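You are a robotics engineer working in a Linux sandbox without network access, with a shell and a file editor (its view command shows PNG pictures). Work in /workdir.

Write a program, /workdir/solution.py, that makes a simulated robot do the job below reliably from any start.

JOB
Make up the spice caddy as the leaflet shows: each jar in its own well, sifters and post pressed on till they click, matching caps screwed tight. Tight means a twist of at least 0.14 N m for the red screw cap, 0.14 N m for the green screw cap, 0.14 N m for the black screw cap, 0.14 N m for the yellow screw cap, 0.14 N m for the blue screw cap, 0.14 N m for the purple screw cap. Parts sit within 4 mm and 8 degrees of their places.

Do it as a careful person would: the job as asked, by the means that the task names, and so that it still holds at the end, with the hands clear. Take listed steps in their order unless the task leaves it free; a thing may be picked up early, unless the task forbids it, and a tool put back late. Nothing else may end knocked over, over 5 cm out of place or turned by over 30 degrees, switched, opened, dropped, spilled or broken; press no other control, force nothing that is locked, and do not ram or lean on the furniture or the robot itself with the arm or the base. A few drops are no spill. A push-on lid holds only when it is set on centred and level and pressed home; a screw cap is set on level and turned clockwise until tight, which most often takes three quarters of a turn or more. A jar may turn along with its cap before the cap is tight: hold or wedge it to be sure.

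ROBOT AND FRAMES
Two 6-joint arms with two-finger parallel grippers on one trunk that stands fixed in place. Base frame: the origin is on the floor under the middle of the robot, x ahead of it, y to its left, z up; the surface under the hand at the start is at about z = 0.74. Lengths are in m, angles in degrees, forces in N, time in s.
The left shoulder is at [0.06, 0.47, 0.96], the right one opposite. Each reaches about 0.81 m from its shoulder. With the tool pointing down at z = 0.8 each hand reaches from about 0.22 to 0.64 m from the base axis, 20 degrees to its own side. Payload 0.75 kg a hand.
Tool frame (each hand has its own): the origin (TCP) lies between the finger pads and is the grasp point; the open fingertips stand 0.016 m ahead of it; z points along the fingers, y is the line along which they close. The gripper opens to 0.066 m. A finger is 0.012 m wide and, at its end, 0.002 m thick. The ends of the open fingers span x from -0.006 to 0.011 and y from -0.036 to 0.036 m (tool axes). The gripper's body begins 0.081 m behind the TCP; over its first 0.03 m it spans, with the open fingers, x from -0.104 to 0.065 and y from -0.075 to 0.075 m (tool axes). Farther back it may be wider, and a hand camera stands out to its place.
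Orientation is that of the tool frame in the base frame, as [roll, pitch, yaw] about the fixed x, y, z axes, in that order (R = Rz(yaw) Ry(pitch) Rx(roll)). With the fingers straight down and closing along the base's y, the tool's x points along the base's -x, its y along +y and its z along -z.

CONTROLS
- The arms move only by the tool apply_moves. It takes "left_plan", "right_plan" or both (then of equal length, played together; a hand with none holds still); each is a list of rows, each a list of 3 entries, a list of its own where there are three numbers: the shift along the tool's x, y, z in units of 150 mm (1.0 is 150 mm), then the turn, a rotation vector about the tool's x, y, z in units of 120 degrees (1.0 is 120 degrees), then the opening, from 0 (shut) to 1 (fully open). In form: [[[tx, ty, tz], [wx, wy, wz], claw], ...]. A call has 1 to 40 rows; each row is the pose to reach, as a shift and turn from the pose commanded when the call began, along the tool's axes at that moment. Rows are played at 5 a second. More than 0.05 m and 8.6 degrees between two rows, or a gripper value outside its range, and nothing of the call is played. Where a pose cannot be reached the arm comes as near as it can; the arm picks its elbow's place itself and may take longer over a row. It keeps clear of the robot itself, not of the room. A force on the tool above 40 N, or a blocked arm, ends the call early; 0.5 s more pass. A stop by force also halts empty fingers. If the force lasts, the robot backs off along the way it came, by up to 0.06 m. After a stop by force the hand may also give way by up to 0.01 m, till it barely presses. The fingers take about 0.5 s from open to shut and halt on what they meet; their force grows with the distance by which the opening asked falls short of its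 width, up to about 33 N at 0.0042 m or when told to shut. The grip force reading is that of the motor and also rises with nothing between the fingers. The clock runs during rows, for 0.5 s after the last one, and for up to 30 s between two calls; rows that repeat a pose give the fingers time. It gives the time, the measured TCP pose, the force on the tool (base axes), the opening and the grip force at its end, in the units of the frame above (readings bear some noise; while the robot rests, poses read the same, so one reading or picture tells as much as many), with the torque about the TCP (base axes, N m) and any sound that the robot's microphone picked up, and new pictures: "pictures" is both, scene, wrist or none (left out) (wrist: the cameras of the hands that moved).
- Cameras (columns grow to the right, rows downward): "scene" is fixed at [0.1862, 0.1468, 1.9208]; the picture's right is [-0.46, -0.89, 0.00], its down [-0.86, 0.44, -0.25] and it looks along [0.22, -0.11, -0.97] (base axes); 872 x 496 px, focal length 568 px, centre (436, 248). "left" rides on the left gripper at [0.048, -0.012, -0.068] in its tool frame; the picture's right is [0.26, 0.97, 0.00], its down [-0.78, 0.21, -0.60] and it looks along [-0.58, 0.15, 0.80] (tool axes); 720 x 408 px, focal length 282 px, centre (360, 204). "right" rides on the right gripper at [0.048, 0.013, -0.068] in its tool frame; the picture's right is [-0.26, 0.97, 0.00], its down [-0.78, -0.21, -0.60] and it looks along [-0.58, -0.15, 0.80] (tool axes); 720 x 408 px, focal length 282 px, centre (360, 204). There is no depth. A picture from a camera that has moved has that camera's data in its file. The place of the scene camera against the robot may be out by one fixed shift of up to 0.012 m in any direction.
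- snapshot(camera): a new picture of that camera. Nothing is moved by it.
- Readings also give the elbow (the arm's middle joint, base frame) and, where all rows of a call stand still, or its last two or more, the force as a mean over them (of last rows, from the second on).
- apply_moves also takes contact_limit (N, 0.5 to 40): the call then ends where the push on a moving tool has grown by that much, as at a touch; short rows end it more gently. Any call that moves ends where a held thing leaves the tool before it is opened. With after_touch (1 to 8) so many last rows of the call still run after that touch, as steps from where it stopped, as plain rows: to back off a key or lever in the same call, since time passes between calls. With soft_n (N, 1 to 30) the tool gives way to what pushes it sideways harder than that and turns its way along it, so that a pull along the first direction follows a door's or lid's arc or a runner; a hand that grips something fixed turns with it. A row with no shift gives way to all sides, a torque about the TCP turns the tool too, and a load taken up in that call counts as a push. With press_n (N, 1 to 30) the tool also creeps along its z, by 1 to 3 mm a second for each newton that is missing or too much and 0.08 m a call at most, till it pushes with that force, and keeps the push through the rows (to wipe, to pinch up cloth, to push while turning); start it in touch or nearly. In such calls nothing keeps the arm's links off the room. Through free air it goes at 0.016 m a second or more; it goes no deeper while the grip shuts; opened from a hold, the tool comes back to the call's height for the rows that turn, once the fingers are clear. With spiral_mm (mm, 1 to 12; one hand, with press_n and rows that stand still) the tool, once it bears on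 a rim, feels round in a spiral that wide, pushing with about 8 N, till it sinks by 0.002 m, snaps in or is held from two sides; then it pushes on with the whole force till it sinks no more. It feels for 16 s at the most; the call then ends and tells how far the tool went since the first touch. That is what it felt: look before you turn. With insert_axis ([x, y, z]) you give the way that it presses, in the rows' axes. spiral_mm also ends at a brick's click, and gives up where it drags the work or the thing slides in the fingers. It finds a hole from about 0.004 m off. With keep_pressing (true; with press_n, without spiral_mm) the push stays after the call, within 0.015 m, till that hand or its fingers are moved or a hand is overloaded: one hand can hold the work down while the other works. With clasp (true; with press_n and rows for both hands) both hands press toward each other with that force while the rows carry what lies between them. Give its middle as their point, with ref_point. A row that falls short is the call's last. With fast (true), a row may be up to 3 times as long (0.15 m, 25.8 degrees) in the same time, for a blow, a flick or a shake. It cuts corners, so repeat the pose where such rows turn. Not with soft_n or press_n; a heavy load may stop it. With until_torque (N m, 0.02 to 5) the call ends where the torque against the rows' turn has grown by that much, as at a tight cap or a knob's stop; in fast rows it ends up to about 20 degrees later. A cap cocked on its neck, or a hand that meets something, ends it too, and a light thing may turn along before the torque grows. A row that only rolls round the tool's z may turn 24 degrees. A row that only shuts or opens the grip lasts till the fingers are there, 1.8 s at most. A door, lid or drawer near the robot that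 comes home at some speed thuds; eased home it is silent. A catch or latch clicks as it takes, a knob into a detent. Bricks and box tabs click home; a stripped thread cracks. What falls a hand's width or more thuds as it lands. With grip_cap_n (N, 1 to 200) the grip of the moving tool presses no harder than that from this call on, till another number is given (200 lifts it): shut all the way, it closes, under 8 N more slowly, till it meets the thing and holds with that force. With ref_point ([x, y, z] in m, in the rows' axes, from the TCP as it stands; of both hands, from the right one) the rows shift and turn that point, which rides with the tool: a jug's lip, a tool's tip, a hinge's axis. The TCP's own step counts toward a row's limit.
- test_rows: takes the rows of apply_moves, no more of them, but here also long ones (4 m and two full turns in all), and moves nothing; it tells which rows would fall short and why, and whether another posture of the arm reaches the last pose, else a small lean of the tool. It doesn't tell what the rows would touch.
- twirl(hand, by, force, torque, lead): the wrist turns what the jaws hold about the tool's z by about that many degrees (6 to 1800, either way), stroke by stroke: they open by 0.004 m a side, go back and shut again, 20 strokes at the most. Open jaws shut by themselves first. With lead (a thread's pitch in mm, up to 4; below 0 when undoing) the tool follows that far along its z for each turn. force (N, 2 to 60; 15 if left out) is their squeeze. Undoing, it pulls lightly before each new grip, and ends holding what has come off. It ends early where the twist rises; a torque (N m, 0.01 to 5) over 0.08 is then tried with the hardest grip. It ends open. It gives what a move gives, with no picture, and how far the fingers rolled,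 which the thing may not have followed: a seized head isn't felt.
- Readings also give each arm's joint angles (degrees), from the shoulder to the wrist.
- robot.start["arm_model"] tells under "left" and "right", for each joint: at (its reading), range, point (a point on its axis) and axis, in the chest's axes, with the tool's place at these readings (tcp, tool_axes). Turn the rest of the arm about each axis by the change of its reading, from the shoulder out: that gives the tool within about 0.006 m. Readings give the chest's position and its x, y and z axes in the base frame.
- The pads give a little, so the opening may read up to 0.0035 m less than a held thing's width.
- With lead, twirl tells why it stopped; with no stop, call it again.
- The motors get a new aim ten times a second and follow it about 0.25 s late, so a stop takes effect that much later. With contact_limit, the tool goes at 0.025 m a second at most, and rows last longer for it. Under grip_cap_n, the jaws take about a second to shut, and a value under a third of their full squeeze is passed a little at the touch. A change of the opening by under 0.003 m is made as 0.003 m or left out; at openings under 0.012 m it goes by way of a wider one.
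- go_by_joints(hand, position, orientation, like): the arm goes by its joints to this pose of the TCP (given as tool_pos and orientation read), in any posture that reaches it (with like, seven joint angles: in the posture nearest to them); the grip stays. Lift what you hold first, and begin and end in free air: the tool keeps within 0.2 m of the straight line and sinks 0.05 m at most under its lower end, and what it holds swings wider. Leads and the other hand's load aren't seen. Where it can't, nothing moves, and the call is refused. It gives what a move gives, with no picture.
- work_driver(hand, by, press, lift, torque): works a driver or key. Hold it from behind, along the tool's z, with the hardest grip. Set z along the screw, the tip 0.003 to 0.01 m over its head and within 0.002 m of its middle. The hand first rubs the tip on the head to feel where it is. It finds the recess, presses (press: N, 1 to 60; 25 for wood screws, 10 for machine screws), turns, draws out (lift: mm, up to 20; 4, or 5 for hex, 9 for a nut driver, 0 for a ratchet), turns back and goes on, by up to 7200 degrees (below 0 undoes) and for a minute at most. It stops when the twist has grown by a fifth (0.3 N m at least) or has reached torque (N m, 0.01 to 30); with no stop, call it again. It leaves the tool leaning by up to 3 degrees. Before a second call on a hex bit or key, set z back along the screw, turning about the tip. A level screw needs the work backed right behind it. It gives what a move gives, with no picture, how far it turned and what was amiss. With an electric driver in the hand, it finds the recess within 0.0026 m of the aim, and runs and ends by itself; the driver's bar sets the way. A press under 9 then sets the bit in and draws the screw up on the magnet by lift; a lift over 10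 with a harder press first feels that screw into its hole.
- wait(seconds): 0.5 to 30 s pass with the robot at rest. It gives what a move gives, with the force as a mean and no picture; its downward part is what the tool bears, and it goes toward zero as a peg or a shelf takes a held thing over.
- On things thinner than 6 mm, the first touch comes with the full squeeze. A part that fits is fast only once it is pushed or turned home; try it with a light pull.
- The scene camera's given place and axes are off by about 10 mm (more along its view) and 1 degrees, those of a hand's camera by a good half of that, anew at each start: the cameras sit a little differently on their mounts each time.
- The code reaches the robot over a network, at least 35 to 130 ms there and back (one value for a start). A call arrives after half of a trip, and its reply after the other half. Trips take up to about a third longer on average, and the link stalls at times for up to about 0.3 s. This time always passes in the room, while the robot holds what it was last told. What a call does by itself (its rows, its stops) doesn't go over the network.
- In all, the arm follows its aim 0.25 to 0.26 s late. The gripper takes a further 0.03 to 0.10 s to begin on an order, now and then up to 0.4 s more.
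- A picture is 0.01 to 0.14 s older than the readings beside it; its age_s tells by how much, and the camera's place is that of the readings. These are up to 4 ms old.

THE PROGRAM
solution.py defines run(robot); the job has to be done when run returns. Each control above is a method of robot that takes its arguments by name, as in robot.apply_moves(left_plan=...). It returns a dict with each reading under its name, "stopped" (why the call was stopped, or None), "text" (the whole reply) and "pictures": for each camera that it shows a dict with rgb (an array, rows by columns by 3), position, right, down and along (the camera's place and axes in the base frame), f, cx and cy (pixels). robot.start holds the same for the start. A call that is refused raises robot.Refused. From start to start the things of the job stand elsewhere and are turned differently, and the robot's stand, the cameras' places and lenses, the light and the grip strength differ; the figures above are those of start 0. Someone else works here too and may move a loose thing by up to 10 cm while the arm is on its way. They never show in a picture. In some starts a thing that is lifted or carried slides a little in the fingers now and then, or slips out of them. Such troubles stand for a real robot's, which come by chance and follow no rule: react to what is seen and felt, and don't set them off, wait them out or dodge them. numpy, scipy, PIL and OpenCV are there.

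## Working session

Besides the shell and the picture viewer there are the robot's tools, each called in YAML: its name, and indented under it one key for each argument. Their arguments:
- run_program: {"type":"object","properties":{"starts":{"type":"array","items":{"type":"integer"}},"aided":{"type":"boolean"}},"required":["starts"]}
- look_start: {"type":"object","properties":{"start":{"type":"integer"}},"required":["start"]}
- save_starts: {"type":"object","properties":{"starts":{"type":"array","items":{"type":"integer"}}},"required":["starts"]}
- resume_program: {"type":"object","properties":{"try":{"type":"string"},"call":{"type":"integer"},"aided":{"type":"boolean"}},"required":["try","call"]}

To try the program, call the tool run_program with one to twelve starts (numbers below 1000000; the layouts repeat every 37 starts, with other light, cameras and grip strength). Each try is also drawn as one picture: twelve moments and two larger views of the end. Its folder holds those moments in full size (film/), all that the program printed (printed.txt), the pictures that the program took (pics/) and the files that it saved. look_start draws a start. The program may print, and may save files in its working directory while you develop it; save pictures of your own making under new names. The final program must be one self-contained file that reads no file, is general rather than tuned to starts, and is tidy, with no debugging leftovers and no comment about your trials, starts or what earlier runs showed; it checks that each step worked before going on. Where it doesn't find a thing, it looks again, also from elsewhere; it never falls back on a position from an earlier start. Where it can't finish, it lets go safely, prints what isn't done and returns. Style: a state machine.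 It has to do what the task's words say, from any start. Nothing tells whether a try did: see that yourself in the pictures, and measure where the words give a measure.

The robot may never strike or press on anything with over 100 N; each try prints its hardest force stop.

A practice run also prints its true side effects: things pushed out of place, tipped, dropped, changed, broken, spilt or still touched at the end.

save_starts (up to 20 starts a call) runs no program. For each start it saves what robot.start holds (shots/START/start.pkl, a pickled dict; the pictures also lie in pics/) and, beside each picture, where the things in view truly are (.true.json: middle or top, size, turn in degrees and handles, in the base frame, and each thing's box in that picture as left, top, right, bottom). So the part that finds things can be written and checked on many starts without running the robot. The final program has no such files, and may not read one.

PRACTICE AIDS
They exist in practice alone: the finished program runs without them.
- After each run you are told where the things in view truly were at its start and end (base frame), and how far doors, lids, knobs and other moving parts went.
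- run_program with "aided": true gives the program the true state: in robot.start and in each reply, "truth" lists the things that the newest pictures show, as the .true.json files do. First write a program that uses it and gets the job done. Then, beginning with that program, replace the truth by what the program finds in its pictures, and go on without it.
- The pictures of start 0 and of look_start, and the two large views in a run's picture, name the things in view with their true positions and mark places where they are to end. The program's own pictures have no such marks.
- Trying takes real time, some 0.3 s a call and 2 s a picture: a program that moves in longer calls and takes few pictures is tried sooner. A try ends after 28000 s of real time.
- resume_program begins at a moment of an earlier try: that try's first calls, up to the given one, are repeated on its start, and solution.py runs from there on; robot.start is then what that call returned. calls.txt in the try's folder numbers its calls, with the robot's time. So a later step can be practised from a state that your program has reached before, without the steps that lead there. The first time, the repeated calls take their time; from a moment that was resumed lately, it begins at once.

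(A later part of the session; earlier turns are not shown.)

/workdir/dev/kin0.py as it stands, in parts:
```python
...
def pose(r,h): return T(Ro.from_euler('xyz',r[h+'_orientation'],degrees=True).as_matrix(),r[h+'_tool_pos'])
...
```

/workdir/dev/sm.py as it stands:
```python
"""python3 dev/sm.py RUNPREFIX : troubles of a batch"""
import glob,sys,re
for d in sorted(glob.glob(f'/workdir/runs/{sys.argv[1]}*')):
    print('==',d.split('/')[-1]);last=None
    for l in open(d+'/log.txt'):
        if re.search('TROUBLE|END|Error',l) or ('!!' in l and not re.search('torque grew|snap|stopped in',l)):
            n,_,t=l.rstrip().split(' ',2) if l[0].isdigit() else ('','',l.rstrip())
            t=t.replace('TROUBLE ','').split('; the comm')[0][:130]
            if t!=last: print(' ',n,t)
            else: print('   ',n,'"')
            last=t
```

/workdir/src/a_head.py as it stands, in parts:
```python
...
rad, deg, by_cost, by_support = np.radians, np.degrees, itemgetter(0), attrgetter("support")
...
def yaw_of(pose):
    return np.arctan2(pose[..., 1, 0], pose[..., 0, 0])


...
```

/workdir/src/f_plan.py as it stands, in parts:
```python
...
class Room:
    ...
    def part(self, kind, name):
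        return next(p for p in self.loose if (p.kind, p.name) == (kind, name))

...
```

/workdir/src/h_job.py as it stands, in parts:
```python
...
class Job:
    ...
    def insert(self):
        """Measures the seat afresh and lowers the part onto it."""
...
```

run_program:
  starts: [226,227,228,229,230,231,232,233,234,235,255,262]
  aided: true

```text
start 226: the program ran to its end; ended at 2300 s after 1603 calls; force stops 0; side effects: none; picture: runs/028_start226/film.png
truly, at the start (base frame, m): spice caddy middle [0.549, 0.044, 0.769], turned -93.0 degrees; square paprika jar middle [0.639, 0.229, 0.792], turned -17.0 degrees; square thyme jar middle [0.487, 0.591, 0.762], turned -63.0 degrees; square pepper jar middle [0.649, 0.485, 0.802], turned -86.0 degrees; square mustard jar middle [0.573, 0.44, 0.802], turned -80.0 degrees; square salt jar middle [0.382, 0.302, 0.802], turned -22.0 degrees; square onion jar middle [0.507, 0.225, 0.792], turned 41.0 degrees; sifter middle [0.356, 0.084, 0.746], turned -95.0 degrees; red screw cap middle [0.549, -0.312, 0.763], turned 112.0 degrees; sifter middle [0.466, -0.147, 0.746], turned -150.0 degrees; green screw cap middle [0.394, -0.084, 0.753], turned -31.0 degrees; sifter middle [0.486, -0.217, 0.756], turned -126.0 degrees; black screw cap middle [0.446, -0.46, 0.753], turned -156.0 degrees; sifter middle [0.667, -0.411, 0.753], turned 158.0 degrees; yellow screw cap middle [0.544, -0.391, 0.763], turned -86.0 degrees; sifter middle [0.388, -0.363, 0.756], turned -16.0 degrees
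truly, at the end (base frame, m): spice caddy middle [0.402, 0.131, 0.769], turned -89.0 degrees; square paprika jar middle [0.355, 0.21, 0.802], turned -92.0 degrees; square thyme jar middle [0.356, 0.13, 0.802], turned 178.0 degrees; square pepper jar middle [0.357, 0.05, 0.802], turned 178.0 degrees; square mustard jar middle [0.447, 0.211, 0.802], turned 178.0 degrees; square salt jar middle [0.448, 0.131, 0.802], turned -92.0 degrees; square onion jar middle [0.449, 0.051, 0.802], turned -2.0 degrees; red screw cap middle [0.355, 0.21, 0.847], turned -32.0 degrees; green screw cap middle [0.356, 0.13, 0.847], turned 178.0 degrees; black screw cap middle [0.357, 0.05, 0.847], turned -2.0 degrees; yellow screw cap middle [0.447, 0.211, 0.847], turned 117.0 degrees; blue screw cap middle [0.448, 0.131, 0.847], turned -32.0 degrees; purple screw cap middle [0.449, 0.051, 0.847], turned 165.0 degrees; carrying post middle [0.402, 0.131, 0.847], turned -22.0 degrees; tea light middle [0.45, -0.617, 0.748], turned -90.0 degrees; bamboo board middle [0.497, -0.316, 0.745], turned -86.0 degrees

start 227: the program ran to its end; ended at 2152 s after 1501 calls; force stops 0; side effects: none; picture: runs/028_start227/film.png
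truly, at the start (base frame, m): spice caddy middle [0.542, 0.045, 0.769], turned -90.0 degrees; square paprika jar middle [0.438, 0.291, 0.802], turned -22.0 degrees; square thyme jar middle [0.713, 0.392, 0.792], turned 101.0 degrees; square pepper jar middle [0.399, 0.49, 0.802], turned -176.0 degrees; square mustard jar middle [0.54, 0.431, 0.802], turned -86.0 degrees; square salt jar middle [0.397, 0.368, 0.802], turned 71.0 degrees; square onion jar middle [0.556, 0.572, 0.762], turned 179.0 degrees; sifter middle [0.398, -0.073, 0.746], turned 172.0 degrees; red screw cap middle [0.717, -0.374, 0.753], turned 43.0 degrees; sifter middle [0.345, -0.411, 0.752], turned -82.0 degrees; green screw cap middle [0.625, -0.26, 0.763], turned -78.0 degrees; sifter middle [0.405, -0.145, 0.746], turned 83.0 degrees; black screw cap middle [0.628, -0.369, 0.763], turned -90.0 degrees; sifter middle [0.413, -0.369, 0.756], turned -166.0 degrees; yellow screw cap middle [0.546, -0.369, 0.763], turned -90.0 degrees; sifter middle [0.571, -0.476, 0.746], turned -77.0 degrees
truly, at the end (base frame, m): spice caddy middle [0.402, 0.127, 0.769], turned -90.0 degrees; square paprika jar middle [0.357, 0.207, 0.802], turned -93.0 degrees; square thyme jar middle [0.356, 0.127, 0.802], turned 87.0 degrees; square pepper jar middle [0.355, 0.047, 0.802], turned 87.0 degrees; square mustard jar middle [0.449, 0.207, 0.802], turned 177.0 degrees; square salt jar middle [0.448, 0.127, 0.802], turned 87.0 degrees; square onion jar middle [0.447, 0.047, 0.802], turned 87.0 degrees; red screw cap middle [0.357, 0.207, 0.847], turned 11.0 degrees; green screw cap middle [0.356, 0.127, 0.847], turned 178.0 degrees; black screw cap middle [0.355, 0.047, 0.847], turned 134.0 degrees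; yellow screw cap middle [0.449, 0.207, 0.847], turned -48.0 degrees; blue screw cap middle [0.448, 0.127, 0.847], turned -88.0 degrees; purple screw cap middle [0.447, 0.047, 0.847], turned -63.0 degrees; carrying post middle [0.402, 0.127, 0.847], turned 91.0 degrees; slate board middle [0.483, 0.386, 0.745], turned -93.0 degrees; tea light middle [0.45, -0.617, 0.748], turned -90.0 degrees

start 228: the program ran to its end; ended at 1999 s after 1488 calls; force stops 0; side effects: none; picture: runs/028_start228/film.png
truly, at the start (base frame, m): spice caddy middle [0.519, 0.075, 0.769], turned -85.0 degrees; square paprika jar middle [0.489, 0.394, 0.802], turned -40.0 degrees; square thyme jar middle [0.351, 0.225, 0.792], turned -147.0 degrees; square pepper jar middle [0.483, 0.27, 0.792], turned -156.0 degrees; square mustard jar middle [0.52, 0.499, 0.802], turned -95.0 degrees; square salt jar middle [0.433, 0.618, 0.792], turned -156.0 degrees; square onion jar middle [0.612, 0.508, 0.802], turned 107.0 degrees; sifter middle [0.542, -0.1, 0.746], turned -48.0 degrees; red screw cap middle [0.663, -0.268, 0.753], turned 30.0 degrees; sifter middle [0.369, -0.085, 0.746], turned 116.0 degrees; green screw cap middle [0.416, -0.213, 0.763], turned -27.0 degrees; sifter middle [0.316, -0.245, 0.756], turned -122.0 degrees; black screw cap middle [0.551, -0.401, 0.753], turned -17.0 degrees; sifter middle [0.559, -0.187, 0.756], turned -179.0 degrees; yellow screw cap middle [0.496, -0.319, 0.763], turned -90.0 degrees; sifter middle [0.315, -0.003, 0.746], turned -1.0 degrees
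truly, at the end (base frame, m): spice caddy middle [0.427, 0.161, 0.769], turned -88.0 degrees; square paprika jar middle [0.378, 0.239, 0.802], turned -90.0 degrees; square thyme jar middle [0.381, 0.159, 0.802], turned 180.0 degrees; square pepper jar middle [0.384, 0.079, 0.802], turned -180.0 degrees; square mustard jar middle [0.47, 0.243, 0.802], turned 180.0 degrees; square salt jar middle [0.473, 0.163, 0.802], turned 90.0 degrees; square onion jar middle [0.476, 0.083, 0.802], turned 0.0 degrees; red screw cap middle [0.378, 0.239, 0.847], turned -46.0 degrees; green screw cap middle [0.381, 0.159, 0.847], turned -152.0 degrees; black screw cap middle [0.384, 0.079, 0.847], turned -136.0 degrees; yellow screw cap middle [0.47, 0.243, 0.847], turned 180.0 degrees; blue screw cap middle [0.473, 0.163, 0.847], turned -71.0 degrees; purple screw cap middle [0.476, 0.083, 0.847], turned -131.0 degrees; carrying post middle [0.427, 0.161, 0.847], turned -112.0 degrees; tea light middle [0.4, -0.567, 0.748], turned -90.0 degrees; slate board middle [0.456, 0.464, 0.745], turned -102.0 degrees

start 229: the program ran to its end; ended at 2139 s after 1543 calls; force stops 0; side effects: none; picture: runs/028_start229/film.png
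truly, at the start (base frame, m): spice caddy middle [0.555, 0.042, 0.769], turned -90.0 degrees; square paprika jar middle [0.53, 0.214, 0.792], turned 171.0 degrees; square thyme jar middle [0.519, 0.281, 0.802], turned -1.0 degrees; square pepper jar middle [0.708, 0.437, 0.792], turned -132.0 degrees; square mustard jar middle [0.554, 0.431, 0.802], turned -84.0 degrees; square salt jar middle [0.381, 0.409, 0.802], turned 24.0 degrees; square onion jar middle [0.427, 0.197, 0.762], turned -85.0 degrees; sifter middle [0.641, -0.353, 0.756], turned -67.0 degrees; red screw cap middle [0.634, -0.141, 0.753], turned 132.0 degrees; sifter middle [0.592, -0.489, 0.746], turned -85.0 degrees; green screw cap middle [0.498, -0.442, 0.753], turned 80.0 degrees; sifter middle [0.446, -0.207, 0.756], turned 0.0 degrees; black screw cap middle [0.716, -0.314, 0.753], turned -143.0 degrees; sifter middle [0.346, -0.124, 0.746], turned 127.0 degrees; yellow screw cap middle [0.546, -0.369, 0.763], turned -90.0 degrees; sifter middle [0.357, -0.009, 0.746], turned -65.0 degrees
truly, at the end (base frame, m): spice caddy middle [0.396, 0.118, 0.769], turned -94.0 degrees; square paprika jar middle [0.356, 0.201, 0.802], turned 83.0 degrees; square thyme jar middle [0.35, 0.121, 0.802], turned 83.0 degrees; square pepper jar middle [0.344, 0.042, 0.802], turned -97.0 degrees; square mustard jar middle [0.448, 0.194, 0.802], turned 173.0 degrees; square salt jar middle [0.442, 0.115, 0.802], turned -97.0 degrees; square onion jar middle [0.436, 0.035, 0.802], turned 83.0 degrees; red screw cap middle [0.356, 0.201, 0.847], turned -139.0 degrees; green screw cap middle [0.35, 0.121, 0.847], turned -112.0 degrees; black screw cap middle [0.344, 0.042, 0.847], turned -158.0 degrees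; yellow screw cap middle [0.448, 0.194, 0.847], turned 128.0 degrees; blue screw cap middle [0.442, 0.115, 0.847], turned -23.0 degrees; purple screw cap middle [0.436, 0.035, 0.847], turned -53.0 degrees; carrying post middle [0.396, 0.118, 0.847], turned -60.0 degrees; slate board middle [0.499, 0.384, 0.745], turned -91.0 degrees; tea light middle [0.45, -0.617, 0.748], turned -90.0 degrees

start 230: the program ran to its end; ended at 2006 s after 1518 calls; force stops 0; side effects: none; picture: runs/028_start230/film.png
truly, at the start (base frame, m): spice caddy middle [0.505, 0.092, 0.769], turned -90.0 degrees; square paprika jar middle [0.484, 0.625, 0.762], turned -108.0 degrees; square thyme jar middle [0.556, 0.274, 0.792], turned -22.0 degrees; square pepper jar middle [0.482, 0.264, 0.792], turned -176.0 degrees; square mustard jar middle [0.491, 0.483, 0.802], turned -84.0 degrees; square salt jar middle [0.395, 0.263, 0.792], turned -146.0 degrees; square onion jar middle [0.494, 0.379, 0.802], turned 152.0 degrees; sifter middle [0.464, -0.318, 0.756], turned 82.0 degrees; red screw cap middle [0.584, -0.191, 0.763], turned -28.0 degrees; sifter middle [0.363, -0.148, 0.756], turned 122.0 degrees; green screw cap middle [0.461, -0.133, 0.763], turned 109.0 degrees; sifter middle [0.319, -0.031, 0.746], turned -103.0 degrees; black screw cap middle [0.373, -0.355, 0.763], turned 0.0 degrees; sifter middle [0.549, -0.076, 0.746], turned -7.0 degrees; yellow screw cap middle [0.525, -0.316, 0.763], turned -86.0 degrees; sifter middle [0.35, -0.269, 0.756], turned -136.0 degrees
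truly, at the end (base frame, m): spice caddy middle [0.433, 0.169, 0.769], turned -91.0 degrees; square paprika jar middle [0.388, 0.249, 0.802], turned -93.0 degrees; square thyme jar middle [0.387, 0.169, 0.802], turned -93.0 degrees; square pepper jar middle [0.386, 0.089, 0.802], turned -3.0 degrees; square mustard jar middle [0.48, 0.248, 0.802], turned 177.0 degrees; square salt jar middle [0.479, 0.168, 0.802], turned 177.0 degrees; square onion jar middle [0.478, 0.088, 0.802], turned 87.0 degrees; red screw cap middle [0.388, 0.249, 0.847], turned -156.0 degrees; green screw cap middle [0.387, 0.169, 0.847], turned -35.0 degrees; black screw cap middle [0.386, 0.089, 0.847], turned 73.0 degrees; yellow screw cap middle [0.48, 0.248, 0.847], turned 177.0 degrees; blue screw cap middle [0.479, 0.168, 0.847], turned -127.0 degrees; purple screw cap middle [0.478, 0.088, 0.847], turned -91.0 degrees; carrying post middle [0.433, 0.169, 0.847], turned -39.0 degrees; slate board middle [0.435, 0.436, 0.745], turned -91.0 degrees; tea light middle [0.4, -0.567, 0.748], turned -90.0 degrees

start 231: the program ran to its end; ended at 2349 s after 1626 calls; force stops 0; side effects: none; picture: runs/028_start231/film.png
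truly, at the start (base frame, m): spice caddy middle [0.505, 0.092, 0.769], turned -90.0 degrees; square paprika jar middle [0.483, 0.364, 0.802], turned -166.0 degrees; square thyme jar middle [0.645, 0.24, 0.762], turned 15.0 degrees; square pepper jar middle [0.422, 0.49, 0.802], turned 176.0 degrees; square mustard jar middle [0.516, 0.488, 0.802], turned -86.0 degrees; square salt jar middle [0.41, 0.267, 0.792], turned 112.0 degrees; square onion jar middle [0.551, 0.64, 0.762], turned 145.0 degrees; sifter middle [0.364, -0.174, 0.756], turned 59.0 degrees; red screw cap middle [0.568, -0.284, 0.763], turned 25.0 degrees; sifter middle [0.303, 0.098, 0.746], turned -88.0 degrees; green screw cap middle [0.507, -0.082, 0.753], turned 126.0 degrees; sifter middle [0.548, -0.445, 0.746], turned 162.0 degrees; black screw cap middle [0.658, -0.248, 0.753], turned -55.0 degrees; sifter middle [0.306, -0.016, 0.746], turned -44.0 degrees; yellow screw cap middle [0.496, -0.319, 0.763], turned -90.0 degrees; sifter middle [0.627, -0.164, 0.753], turned -135.0 degrees
truly, at the end (base frame, m): spice caddy middle [0.433, 0.167, 0.769], turned -91.0 degrees; square paprika jar middle [0.389, 0.248, 0.802], turned 176.0 degrees; square thyme jar middle [0.387, 0.168, 0.802], turned 86.0 degrees; square pepper jar middle [0.385, 0.088, 0.802], turned 86.0 degrees; square mustard jar middle [0.481, 0.245, 0.802], turned 176.0 degrees; square salt jar middle [0.479, 0.165, 0.802], turned 176.0 degrees; square onion jar middle [0.477, 0.085, 0.802], turned 86.0 degrees; red screw cap middle [0.389, 0.248, 0.847], turned -78.0 degrees; green screw cap middle [0.387, 0.168, 0.847], turned -2.0 degrees; black screw cap middle [0.385, 0.088, 0.847], turned 160.0 degrees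; yellow screw cap middle [0.481, 0.245, 0.847], turned 161.0 degrees; blue screw cap middle [0.479, 0.165, 0.847], turned 145.0 degrees; purple screw cap middle [0.477, 0.085, 0.847], turned -170.0 degrees; carrying post middle [0.433, 0.167, 0.847], turned 18.0 degrees; tea light middle [0.4, -0.567, 0.748], turned -90.0 degrees; slate board middle [0.458, 0.443, 0.745], turned -93.0 degrees

start 232: the program ran to its end; ended at 2099 s after 1512 calls; force stops 0; side effects: none; picture: runs/028_start232/film.png
truly, at the start (base frame, m): spice caddy middle [0.493, 0.135, 0.769], turned -90.0 degrees; square paprika jar middle [0.476, 0.694, 0.762], turned 56.0 degrees; square thyme jar middle [0.552, 0.467, 0.802], turned 157.0 degrees; square pepper jar middle [0.606, 0.318, 0.762], turned -84.0 degrees; square mustard jar middle [0.514, 0.545, 0.802], turned -77.0 degrees; square salt jar middle [0.336, 0.306, 0.792], turned -73.0 degrees; square onion jar middle [0.384, 0.462, 0.802], turned 62.0 degrees; sifter middle [0.309, 0.205, 0.746], turned 140.0 degrees; red screw cap middle [0.508, -0.149, 0.763], turned 116.0 degrees; sifter middle [0.573, -0.259, 0.756], turned -101.0 degrees; green screw cap middle [0.46, -0.052, 0.753], turned 12.0 degrees; sifter middle [0.296, 0.074, 0.746], turned -93.0 degrees; black screw cap middle [0.575, -0.353, 0.753], turned 147.0 degrees; sifter middle [0.365, -0.392, 0.746], turned 112.0 degrees; yellow screw cap middle [0.496, -0.269, 0.763], turned -90.0 degrees; sifter middle [0.464, -0.347, 0.746], turned -76.0 degrees
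truly, at the end (base frame, m): spice caddy middle [0.443, 0.178, 0.769], turned -91.0 degrees; square paprika jar middle [0.399, 0.258, 0.802], turned 87.0 degrees; square thyme jar middle [0.398, 0.178, 0.802], turned 177.0 degrees; square pepper jar middle [0.396, 0.098, 0.802], turned 176.0 degrees; square mustard jar middle [0.491, 0.257, 0.802], turned 176.0 degrees; square salt jar middle [0.489, 0.177, 0.802], turned -4.0 degrees; square onion jar middle [0.488, 0.097, 0.802], turned -3.0 degrees; red screw cap middle [0.399, 0.258, 0.847], turned -3.0 degrees; green screw cap middle [0.398, 0.178, 0.847], turned 177.0 degrees; black screw cap middle [0.396, 0.098, 0.847], turned 41.0 degrees; yellow screw cap middle [0.491, 0.257, 0.847], turned 162.0 degrees; blue screw cap middle [0.489, 0.177, 0.847], turned -4.0 degrees; purple screw cap middle [0.488, 0.097, 0.847], turned 105.0 degrees; carrying post middle [0.443, 0.178, 0.847], turned 37.0 degrees; tea light middle [0.4, -0.517, 0.748], turned -90.0 degrees; gravy crock middle [0.335, -0.612, 0.768], turned -90.0 degrees

start 233: the program ran to its end; ended at 2057 s after 1492 calls; force stops 0; side effects: none; picture: runs/028_start233/film.png
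truly, at the start (base frame, m): spice caddy middle [0.501, 0.099, 0.769], turned -86.0 degrees; square paprika jar middle [0.413, 0.525, 0.802], turned -131.0 degrees; square thyme jar middle [0.522, 0.419, 0.802], turned -107.0 degrees; square pepper jar middle [0.323, 0.147, 0.792], turned 126.0 degrees; square mustard jar middle [0.501, 0.484, 0.802], turned -80.0 degrees; square salt jar middle [0.464, 0.269, 0.792], turned 89.0 degrees; square onion jar middle [0.343, 0.276, 0.796], turned -34.0 degrees; sifter middle [0.304, -0.215, 0.756], turned -83.0 degrees; red screw cap middle [0.619, -0.216, 0.763], turned -70.0 degrees; sifter middle [0.403, -0.171, 0.756], turned -31.0 degrees; green screw cap middle [0.614, -0.092, 0.753], turned 122.0 degrees; sifter middle [0.307, -0.281, 0.756], turned -64.0 degrees; black screw cap middle [0.572, -0.351, 0.763], turned 2.0 degrees; sifter middle [0.323, -0.091, 0.746], turned -42.0 degrees; yellow screw cap middle [0.496, -0.319, 0.763], turned -90.0 degrees; sifter middle [0.398, -0.449, 0.746], turned -85.0 degrees
truly, at the end (base frame, m): spice caddy middle [0.399, 0.125, 0.769], turned -86.0 degrees; square paprika jar middle [0.348, 0.201, 0.802], turned 91.0 degrees; square thyme jar middle [0.354, 0.121, 0.802], turned -179.0 degrees; square pepper jar middle [0.359, 0.042, 0.802], turned 91.0 degrees; square mustard jar middle [0.439, 0.208, 0.802], turned -89.0 degrees; square salt jar middle [0.445, 0.128, 0.802], turned 1.0 degrees; square onion jar middle [0.451, 0.048, 0.802], turned -88.0 degrees; red screw cap middle [0.348, 0.201, 0.847], turned -164.0 degrees; green screw cap middle [0.354, 0.121, 0.847], turned 89.0 degrees; black screw cap middle [0.359, 0.042, 0.847], turned -131.0 degrees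; yellow screw cap middle [0.439, 0.208, 0.847], turned 164.0 degrees; blue screw cap middle [0.445, 0.128, 0.847], turned 56.0 degrees; purple screw cap middle [0.451, 0.048, 0.847], turned -82.0 degrees; carrying post middle [0.399, 0.125, 0.847], turned -112.0 degrees; tea light middle [0.4, -0.567, 0.748], turned -90.0 degrees; slate board middle [0.449, 0.433, 0.745], turned -87.0 degrees

start 234: the program ran to its end; ended at 2060 s after 1510 calls; force stops 0; side effects: none; picture: runs/028_start234/film.png
truly, at the start (base frame, m): spice caddy middle [0.535, 0.039, 0.769], turned -94.0 degrees; square paprika jar middle [0.42, 0.257, 0.792], turned 117.0 degrees; square thyme jar middle [0.353, 0.471, 0.802], turned 57.0 degrees; square pepper jar middle [0.328, 0.304, 0.802], turned -47.0 degrees; square mustard jar middle [0.533, 0.436, 0.802], turned -91.0 degrees; square salt jar middle [0.536, 0.209, 0.779], turned -100.0 degrees; square onion jar middle [0.305, 0.131, 0.792], turned -171.0 degrees; sifter middle [0.416, -0.213, 0.756], turned 60.0 degrees; red screw cap middle [0.393, -0.451, 0.753], turned -147.0 degrees; sifter middle [0.302, 0.042, 0.746], turned 154.0 degrees; green screw cap middle [0.367, -0.307, 0.763], turned -171.0 degrees; sifter middle [0.367, -0.026, 0.746], turned -88.0 degrees; black screw cap middle [0.614, -0.406, 0.76], turned -14.0 degrees; sifter middle [0.722, -0.267, 0.746], turned 147.0 degrees; yellow screw cap middle [0.496, -0.369, 0.763], turned -90.0 degrees; sifter middle [0.578, -0.297, 0.756], turned -62.0 degrees
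truly, at the end (base frame, m): spice caddy middle [0.401, 0.129, 0.769], turned -94.0 degrees; square paprika jar middle [0.36, 0.212, 0.802], turned 174.0 degrees; square thyme jar middle [0.355, 0.132, 0.802], turned -97.0 degrees; square pepper jar middle [0.349, 0.052, 0.802], turned 174.0 degrees; square mustard jar middle [0.452, 0.205, 0.802], turned 173.0 degrees; square salt jar middle [0.446, 0.125, 0.802], turned -7.0 degrees; square onion jar middle [0.441, 0.046, 0.802], turned -97.0 degrees; red screw cap middle [0.36, 0.212, 0.847], turned -171.0 degrees; green screw cap middle [0.355, 0.132, 0.847], turned 70.0 degrees; black screw cap middle [0.349, 0.052, 0.847], turned -127.0 degrees; yellow screw cap middle [0.452, 0.205, 0.847], turned 174.0 degrees; blue screw cap middle [0.447, 0.125, 0.847], turned 99.0 degrees; purple screw cap middle [0.441, 0.046, 0.847], turned -142.0 degrees; carrying post middle [0.401, 0.129, 0.847], turned -103.0 degrees; slate board middle [0.472, 0.397, 0.745], turned -98.0 degrees; tea light middle [0.4, -0.617, 0.748], turned -90.0 degrees

start 235: the program ran to its end; ended at 1944 s after 1423 calls; force stops 0; side effects: none; picture: runs/028_start235/film.png
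truly, at the start (base frame, m): spice caddy middle [0.544, 0.047, 0.769], turned -91.0 degrees; square paprika jar middle [0.387, 0.224, 0.792], turned -83.0 degrees; square thyme jar middle [0.389, 0.157, 0.792], turned 176.0 degrees; square pepper jar middle [0.354, 0.433, 0.802], turned 8.0 degrees; square mustard jar middle [0.552, 0.423, 0.802], turned -80.0 degrees; square salt jar middle [0.585, 0.275, 0.802], turned -17.0 degrees; square onion jar middle [0.762, 0.344, 0.769], turned -87.0 degrees; sifter middle [0.381, -0.047, 0.746], turned 92.0 degrees; red screw cap middle [0.677, -0.234, 0.761], turned 52.0 degrees; sifter middle [0.514, -0.187, 0.756], turned 103.0 degrees; green screw cap middle [0.366, -0.149, 0.753], turned 101.0 degrees; sifter middle [0.57, -0.5, 0.746], turned 92.0 degrees; black screw cap middle [0.648, -0.443, 0.753], turned 138.0 degrees; sifter middle [0.428, -0.169, 0.753], turned -89.0 degrees; yellow screw cap middle [0.546, -0.369, 0.763], turned -90.0 degrees; sifter middle [0.457, -0.493, 0.746], turned 174.0 degrees
truly, at the end (base frame, m): spice caddy middle [0.394, 0.122, 0.769], turned -90.0 degrees; square paprika jar middle [0.348, 0.201, 0.802], turned -92.0 degrees; square thyme jar middle [0.348, 0.121, 0.802], turned 178.0 degrees; square pepper jar middle [0.349, 0.041, 0.802], turned -92.0 degrees; square mustard jar middle [0.44, 0.202, 0.802], turned 177.0 degrees; square salt jar middle [0.44, 0.122, 0.802], turned -2.0 degrees; square onion jar middle [0.852, 0.325, 0.762], turned -177.0 degrees; red screw cap middle [0.348, 0.201, 0.847], turned 27.0 degrees; green screw cap middle [0.348, 0.121, 0.847], turned -153.0 degrees; sifter middle [0.57, -0.5, 0.746], turned 92.0 degrees; black screw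 cap middle [0.349, 0.041, 0.847], turned 58.0 degrees; yellow screw cap middle [0.44, 0.202, 0.847], turned 147.0 degrees; blue screw cap middle [0.44, 0.122, 0.847], turned 60.0 degrees; purple screw cap middle [0.383, -0.447, 0.753], turned -175.0 degrees; carrying post middle [0.394, 0.122, 0.847], turned 22.0 degrees; slate board middle [0.5, 0.372, 0.745], turned -87.0 degrees
Not done: the onion jar (there is no way to take the onion jar)
Not done: the onion sifter (an earlier step is open)
Not done: the onion cap (an earlier step is open)

start 255: the program ran to its end; ended at 2067 s after 1514 calls; force stops 0; side effects: none; picture: runs/028_start255/film.png
truly, at the start (base frame, m): spice caddy middle [0.529, 0.056, 0.769], turned -80.0 degrees; square paprika jar middle [0.358, 0.365, 0.802], turned 9.0 degrees; square thyme jar middle [0.47, 0.641, 0.762], turned -98.0 degrees; square pepper jar middle [0.361, 0.613, 0.792], turned 154.0 degrees; square mustard jar middle [0.532, 0.476, 0.802], turned -96.0 degrees; square salt jar middle [0.467, 0.235, 0.762], turned 10.0 degrees; square onion jar middle [0.31, 0.226, 0.792], turned -171.0 degrees; sifter middle [0.327, 0.147, 0.746], turned -49.0 degrees; red screw cap middle [0.599, -0.383, 0.753], turned 38.0 degrees; sifter middle [0.303, -0.24, 0.756], turned -120.0 degrees; green screw cap middle [0.342, -0.131, 0.763], turned 121.0 degrees; sifter middle [0.436, -0.319, 0.756], turned 58.0 degrees; black screw cap middle [0.679, -0.323, 0.753], turned -179.0 degrees; yellow screw cap middle [0.498, -0.315, 0.763], turned -89.0 degrees; sifter middle [0.293, 0.022, 0.746], turned 80.0 degrees; blue screw cap middle [0.541, -0.138, 0.763], turned 101.0 degrees
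truly, at the end (base frame, m): spice caddy middle [0.42, 0.156, 0.769], turned -81.0 degrees; square paprika jar middle [0.362, 0.227, 0.802], turned -84.0 degrees; square thyme jar middle [0.374, 0.148, 0.802], turned 6.0 degrees; square pepper jar middle [0.387, 0.069, 0.802], turned 96.0 degrees; square mustard jar middle [0.453, 0.242, 0.802], turned -174.0 degrees; square salt jar middle [0.465, 0.163, 0.802], turned 97.0 degrees; square onion jar middle [0.478, 0.084, 0.802], turned -174.0 degrees; red screw cap middle [0.362, 0.227, 0.847], turned -114.0 degrees; green screw cap middle [0.374, 0.148, 0.847], turned -22.0 degrees; black screw cap middle [0.387, 0.069, 0.847], turned 42.0 degrees; yellow screw cap middle [0.453, 0.242, 0.847], turned 156.0 degrees; blue screw cap middle [0.465, 0.163, 0.847], turned -39.0 degrees; purple screw cap middle [0.478, 0.084, 0.847], turned 66.0 degrees; carrying post middle [0.42, 0.156, 0.847], turned -17.0 degrees; tea light middle [0.4, -0.567, 0.748], turned -90.0 degrees; slate board middle [0.468, 0.443, 0.745], turned -103.0 degrees

start 262: the program ran to its end; ended at 2027 s after 1496 calls; force stops 0; side effects: none; picture: runs/028_start262/film.png
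truly, at the start (base frame, m): spice caddy middle [0.53, 0.083, 0.769], turned -85.0 degrees; square paprika jar middle [0.376, 0.625, 0.762], turned 2.0 degrees; square thyme jar middle [0.518, 0.286, 0.792], turned 90.0 degrees; square pepper jar middle [0.352, 0.427, 0.802], turned 50.0 degrees; square mustard jar middle [0.51, 0.495, 0.802], turned -81.0 degrees; square salt jar middle [0.417, 0.359, 0.802], turned 78.0 degrees; square onion jar middle [0.474, 0.556, 0.802], turned -92.0 degrees; sifter middle [0.412, -0.247, 0.756], turned 132.0 degrees; red screw cap middle [0.66, -0.307, 0.753], turned 96.0 degrees; sifter middle [0.332, -0.266, 0.756], turned 139.0 degrees; green screw cap middle [0.327, 0.027, 0.753], turned 86.0 degrees; sifter middle [0.57, -0.139, 0.756], turned -103.0 degrees; black screw cap middle [0.633, -0.377, 0.753], turned -50.0 degrees; sifter middle [0.351, -0.402, 0.746], turned -138.0 degrees; yellow screw cap middle [0.496, -0.319, 0.763], turned -90.0 degrees; sifter middle [0.55, -0.21, 0.756], turned 50.0 degrees
truly, at the end (base frame, m): spice caddy middle [0.425, 0.163, 0.769], turned -87.0 degrees; square paprika jar middle [0.374, 0.24, 0.802], turned -180.0 degrees; square thyme jar middle [0.379, 0.16, 0.802], turned 90.0 degrees; square pepper jar middle [0.383, 0.08, 0.802], turned 0.0 degrees; square mustard jar middle [0.466, 0.245, 0.802], turned -180.0 degrees; square salt jar middle [0.471, 0.165, 0.802], turned 1.0 degrees; square onion jar middle [0.475, 0.085, 0.802], turned -89.0 degrees; red screw cap middle [0.374, 0.24, 0.847], turned -30.0 degrees; green screw cap middle [0.379, 0.16, 0.847], turned 31.0 degrees; black screw cap middle [0.383, 0.08, 0.847], turned 106.0 degrees; yellow screw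 cap middle [0.466, 0.245, 0.847], turned 165.0 degrees; blue screw cap middle [0.471, 0.165, 0.847], turned 1.0 degrees; purple screw cap middle [0.475, 0.085, 0.847], turned -120.0 degrees; carrying post middle [0.425, 0.163, 0.847], turned -103.0 degrees; tea light middle [0.4, -0.567, 0.748], turned -90.0 degrees; slate board middle [0.456, 0.445, 0.745], turned -88.0 degrees
```

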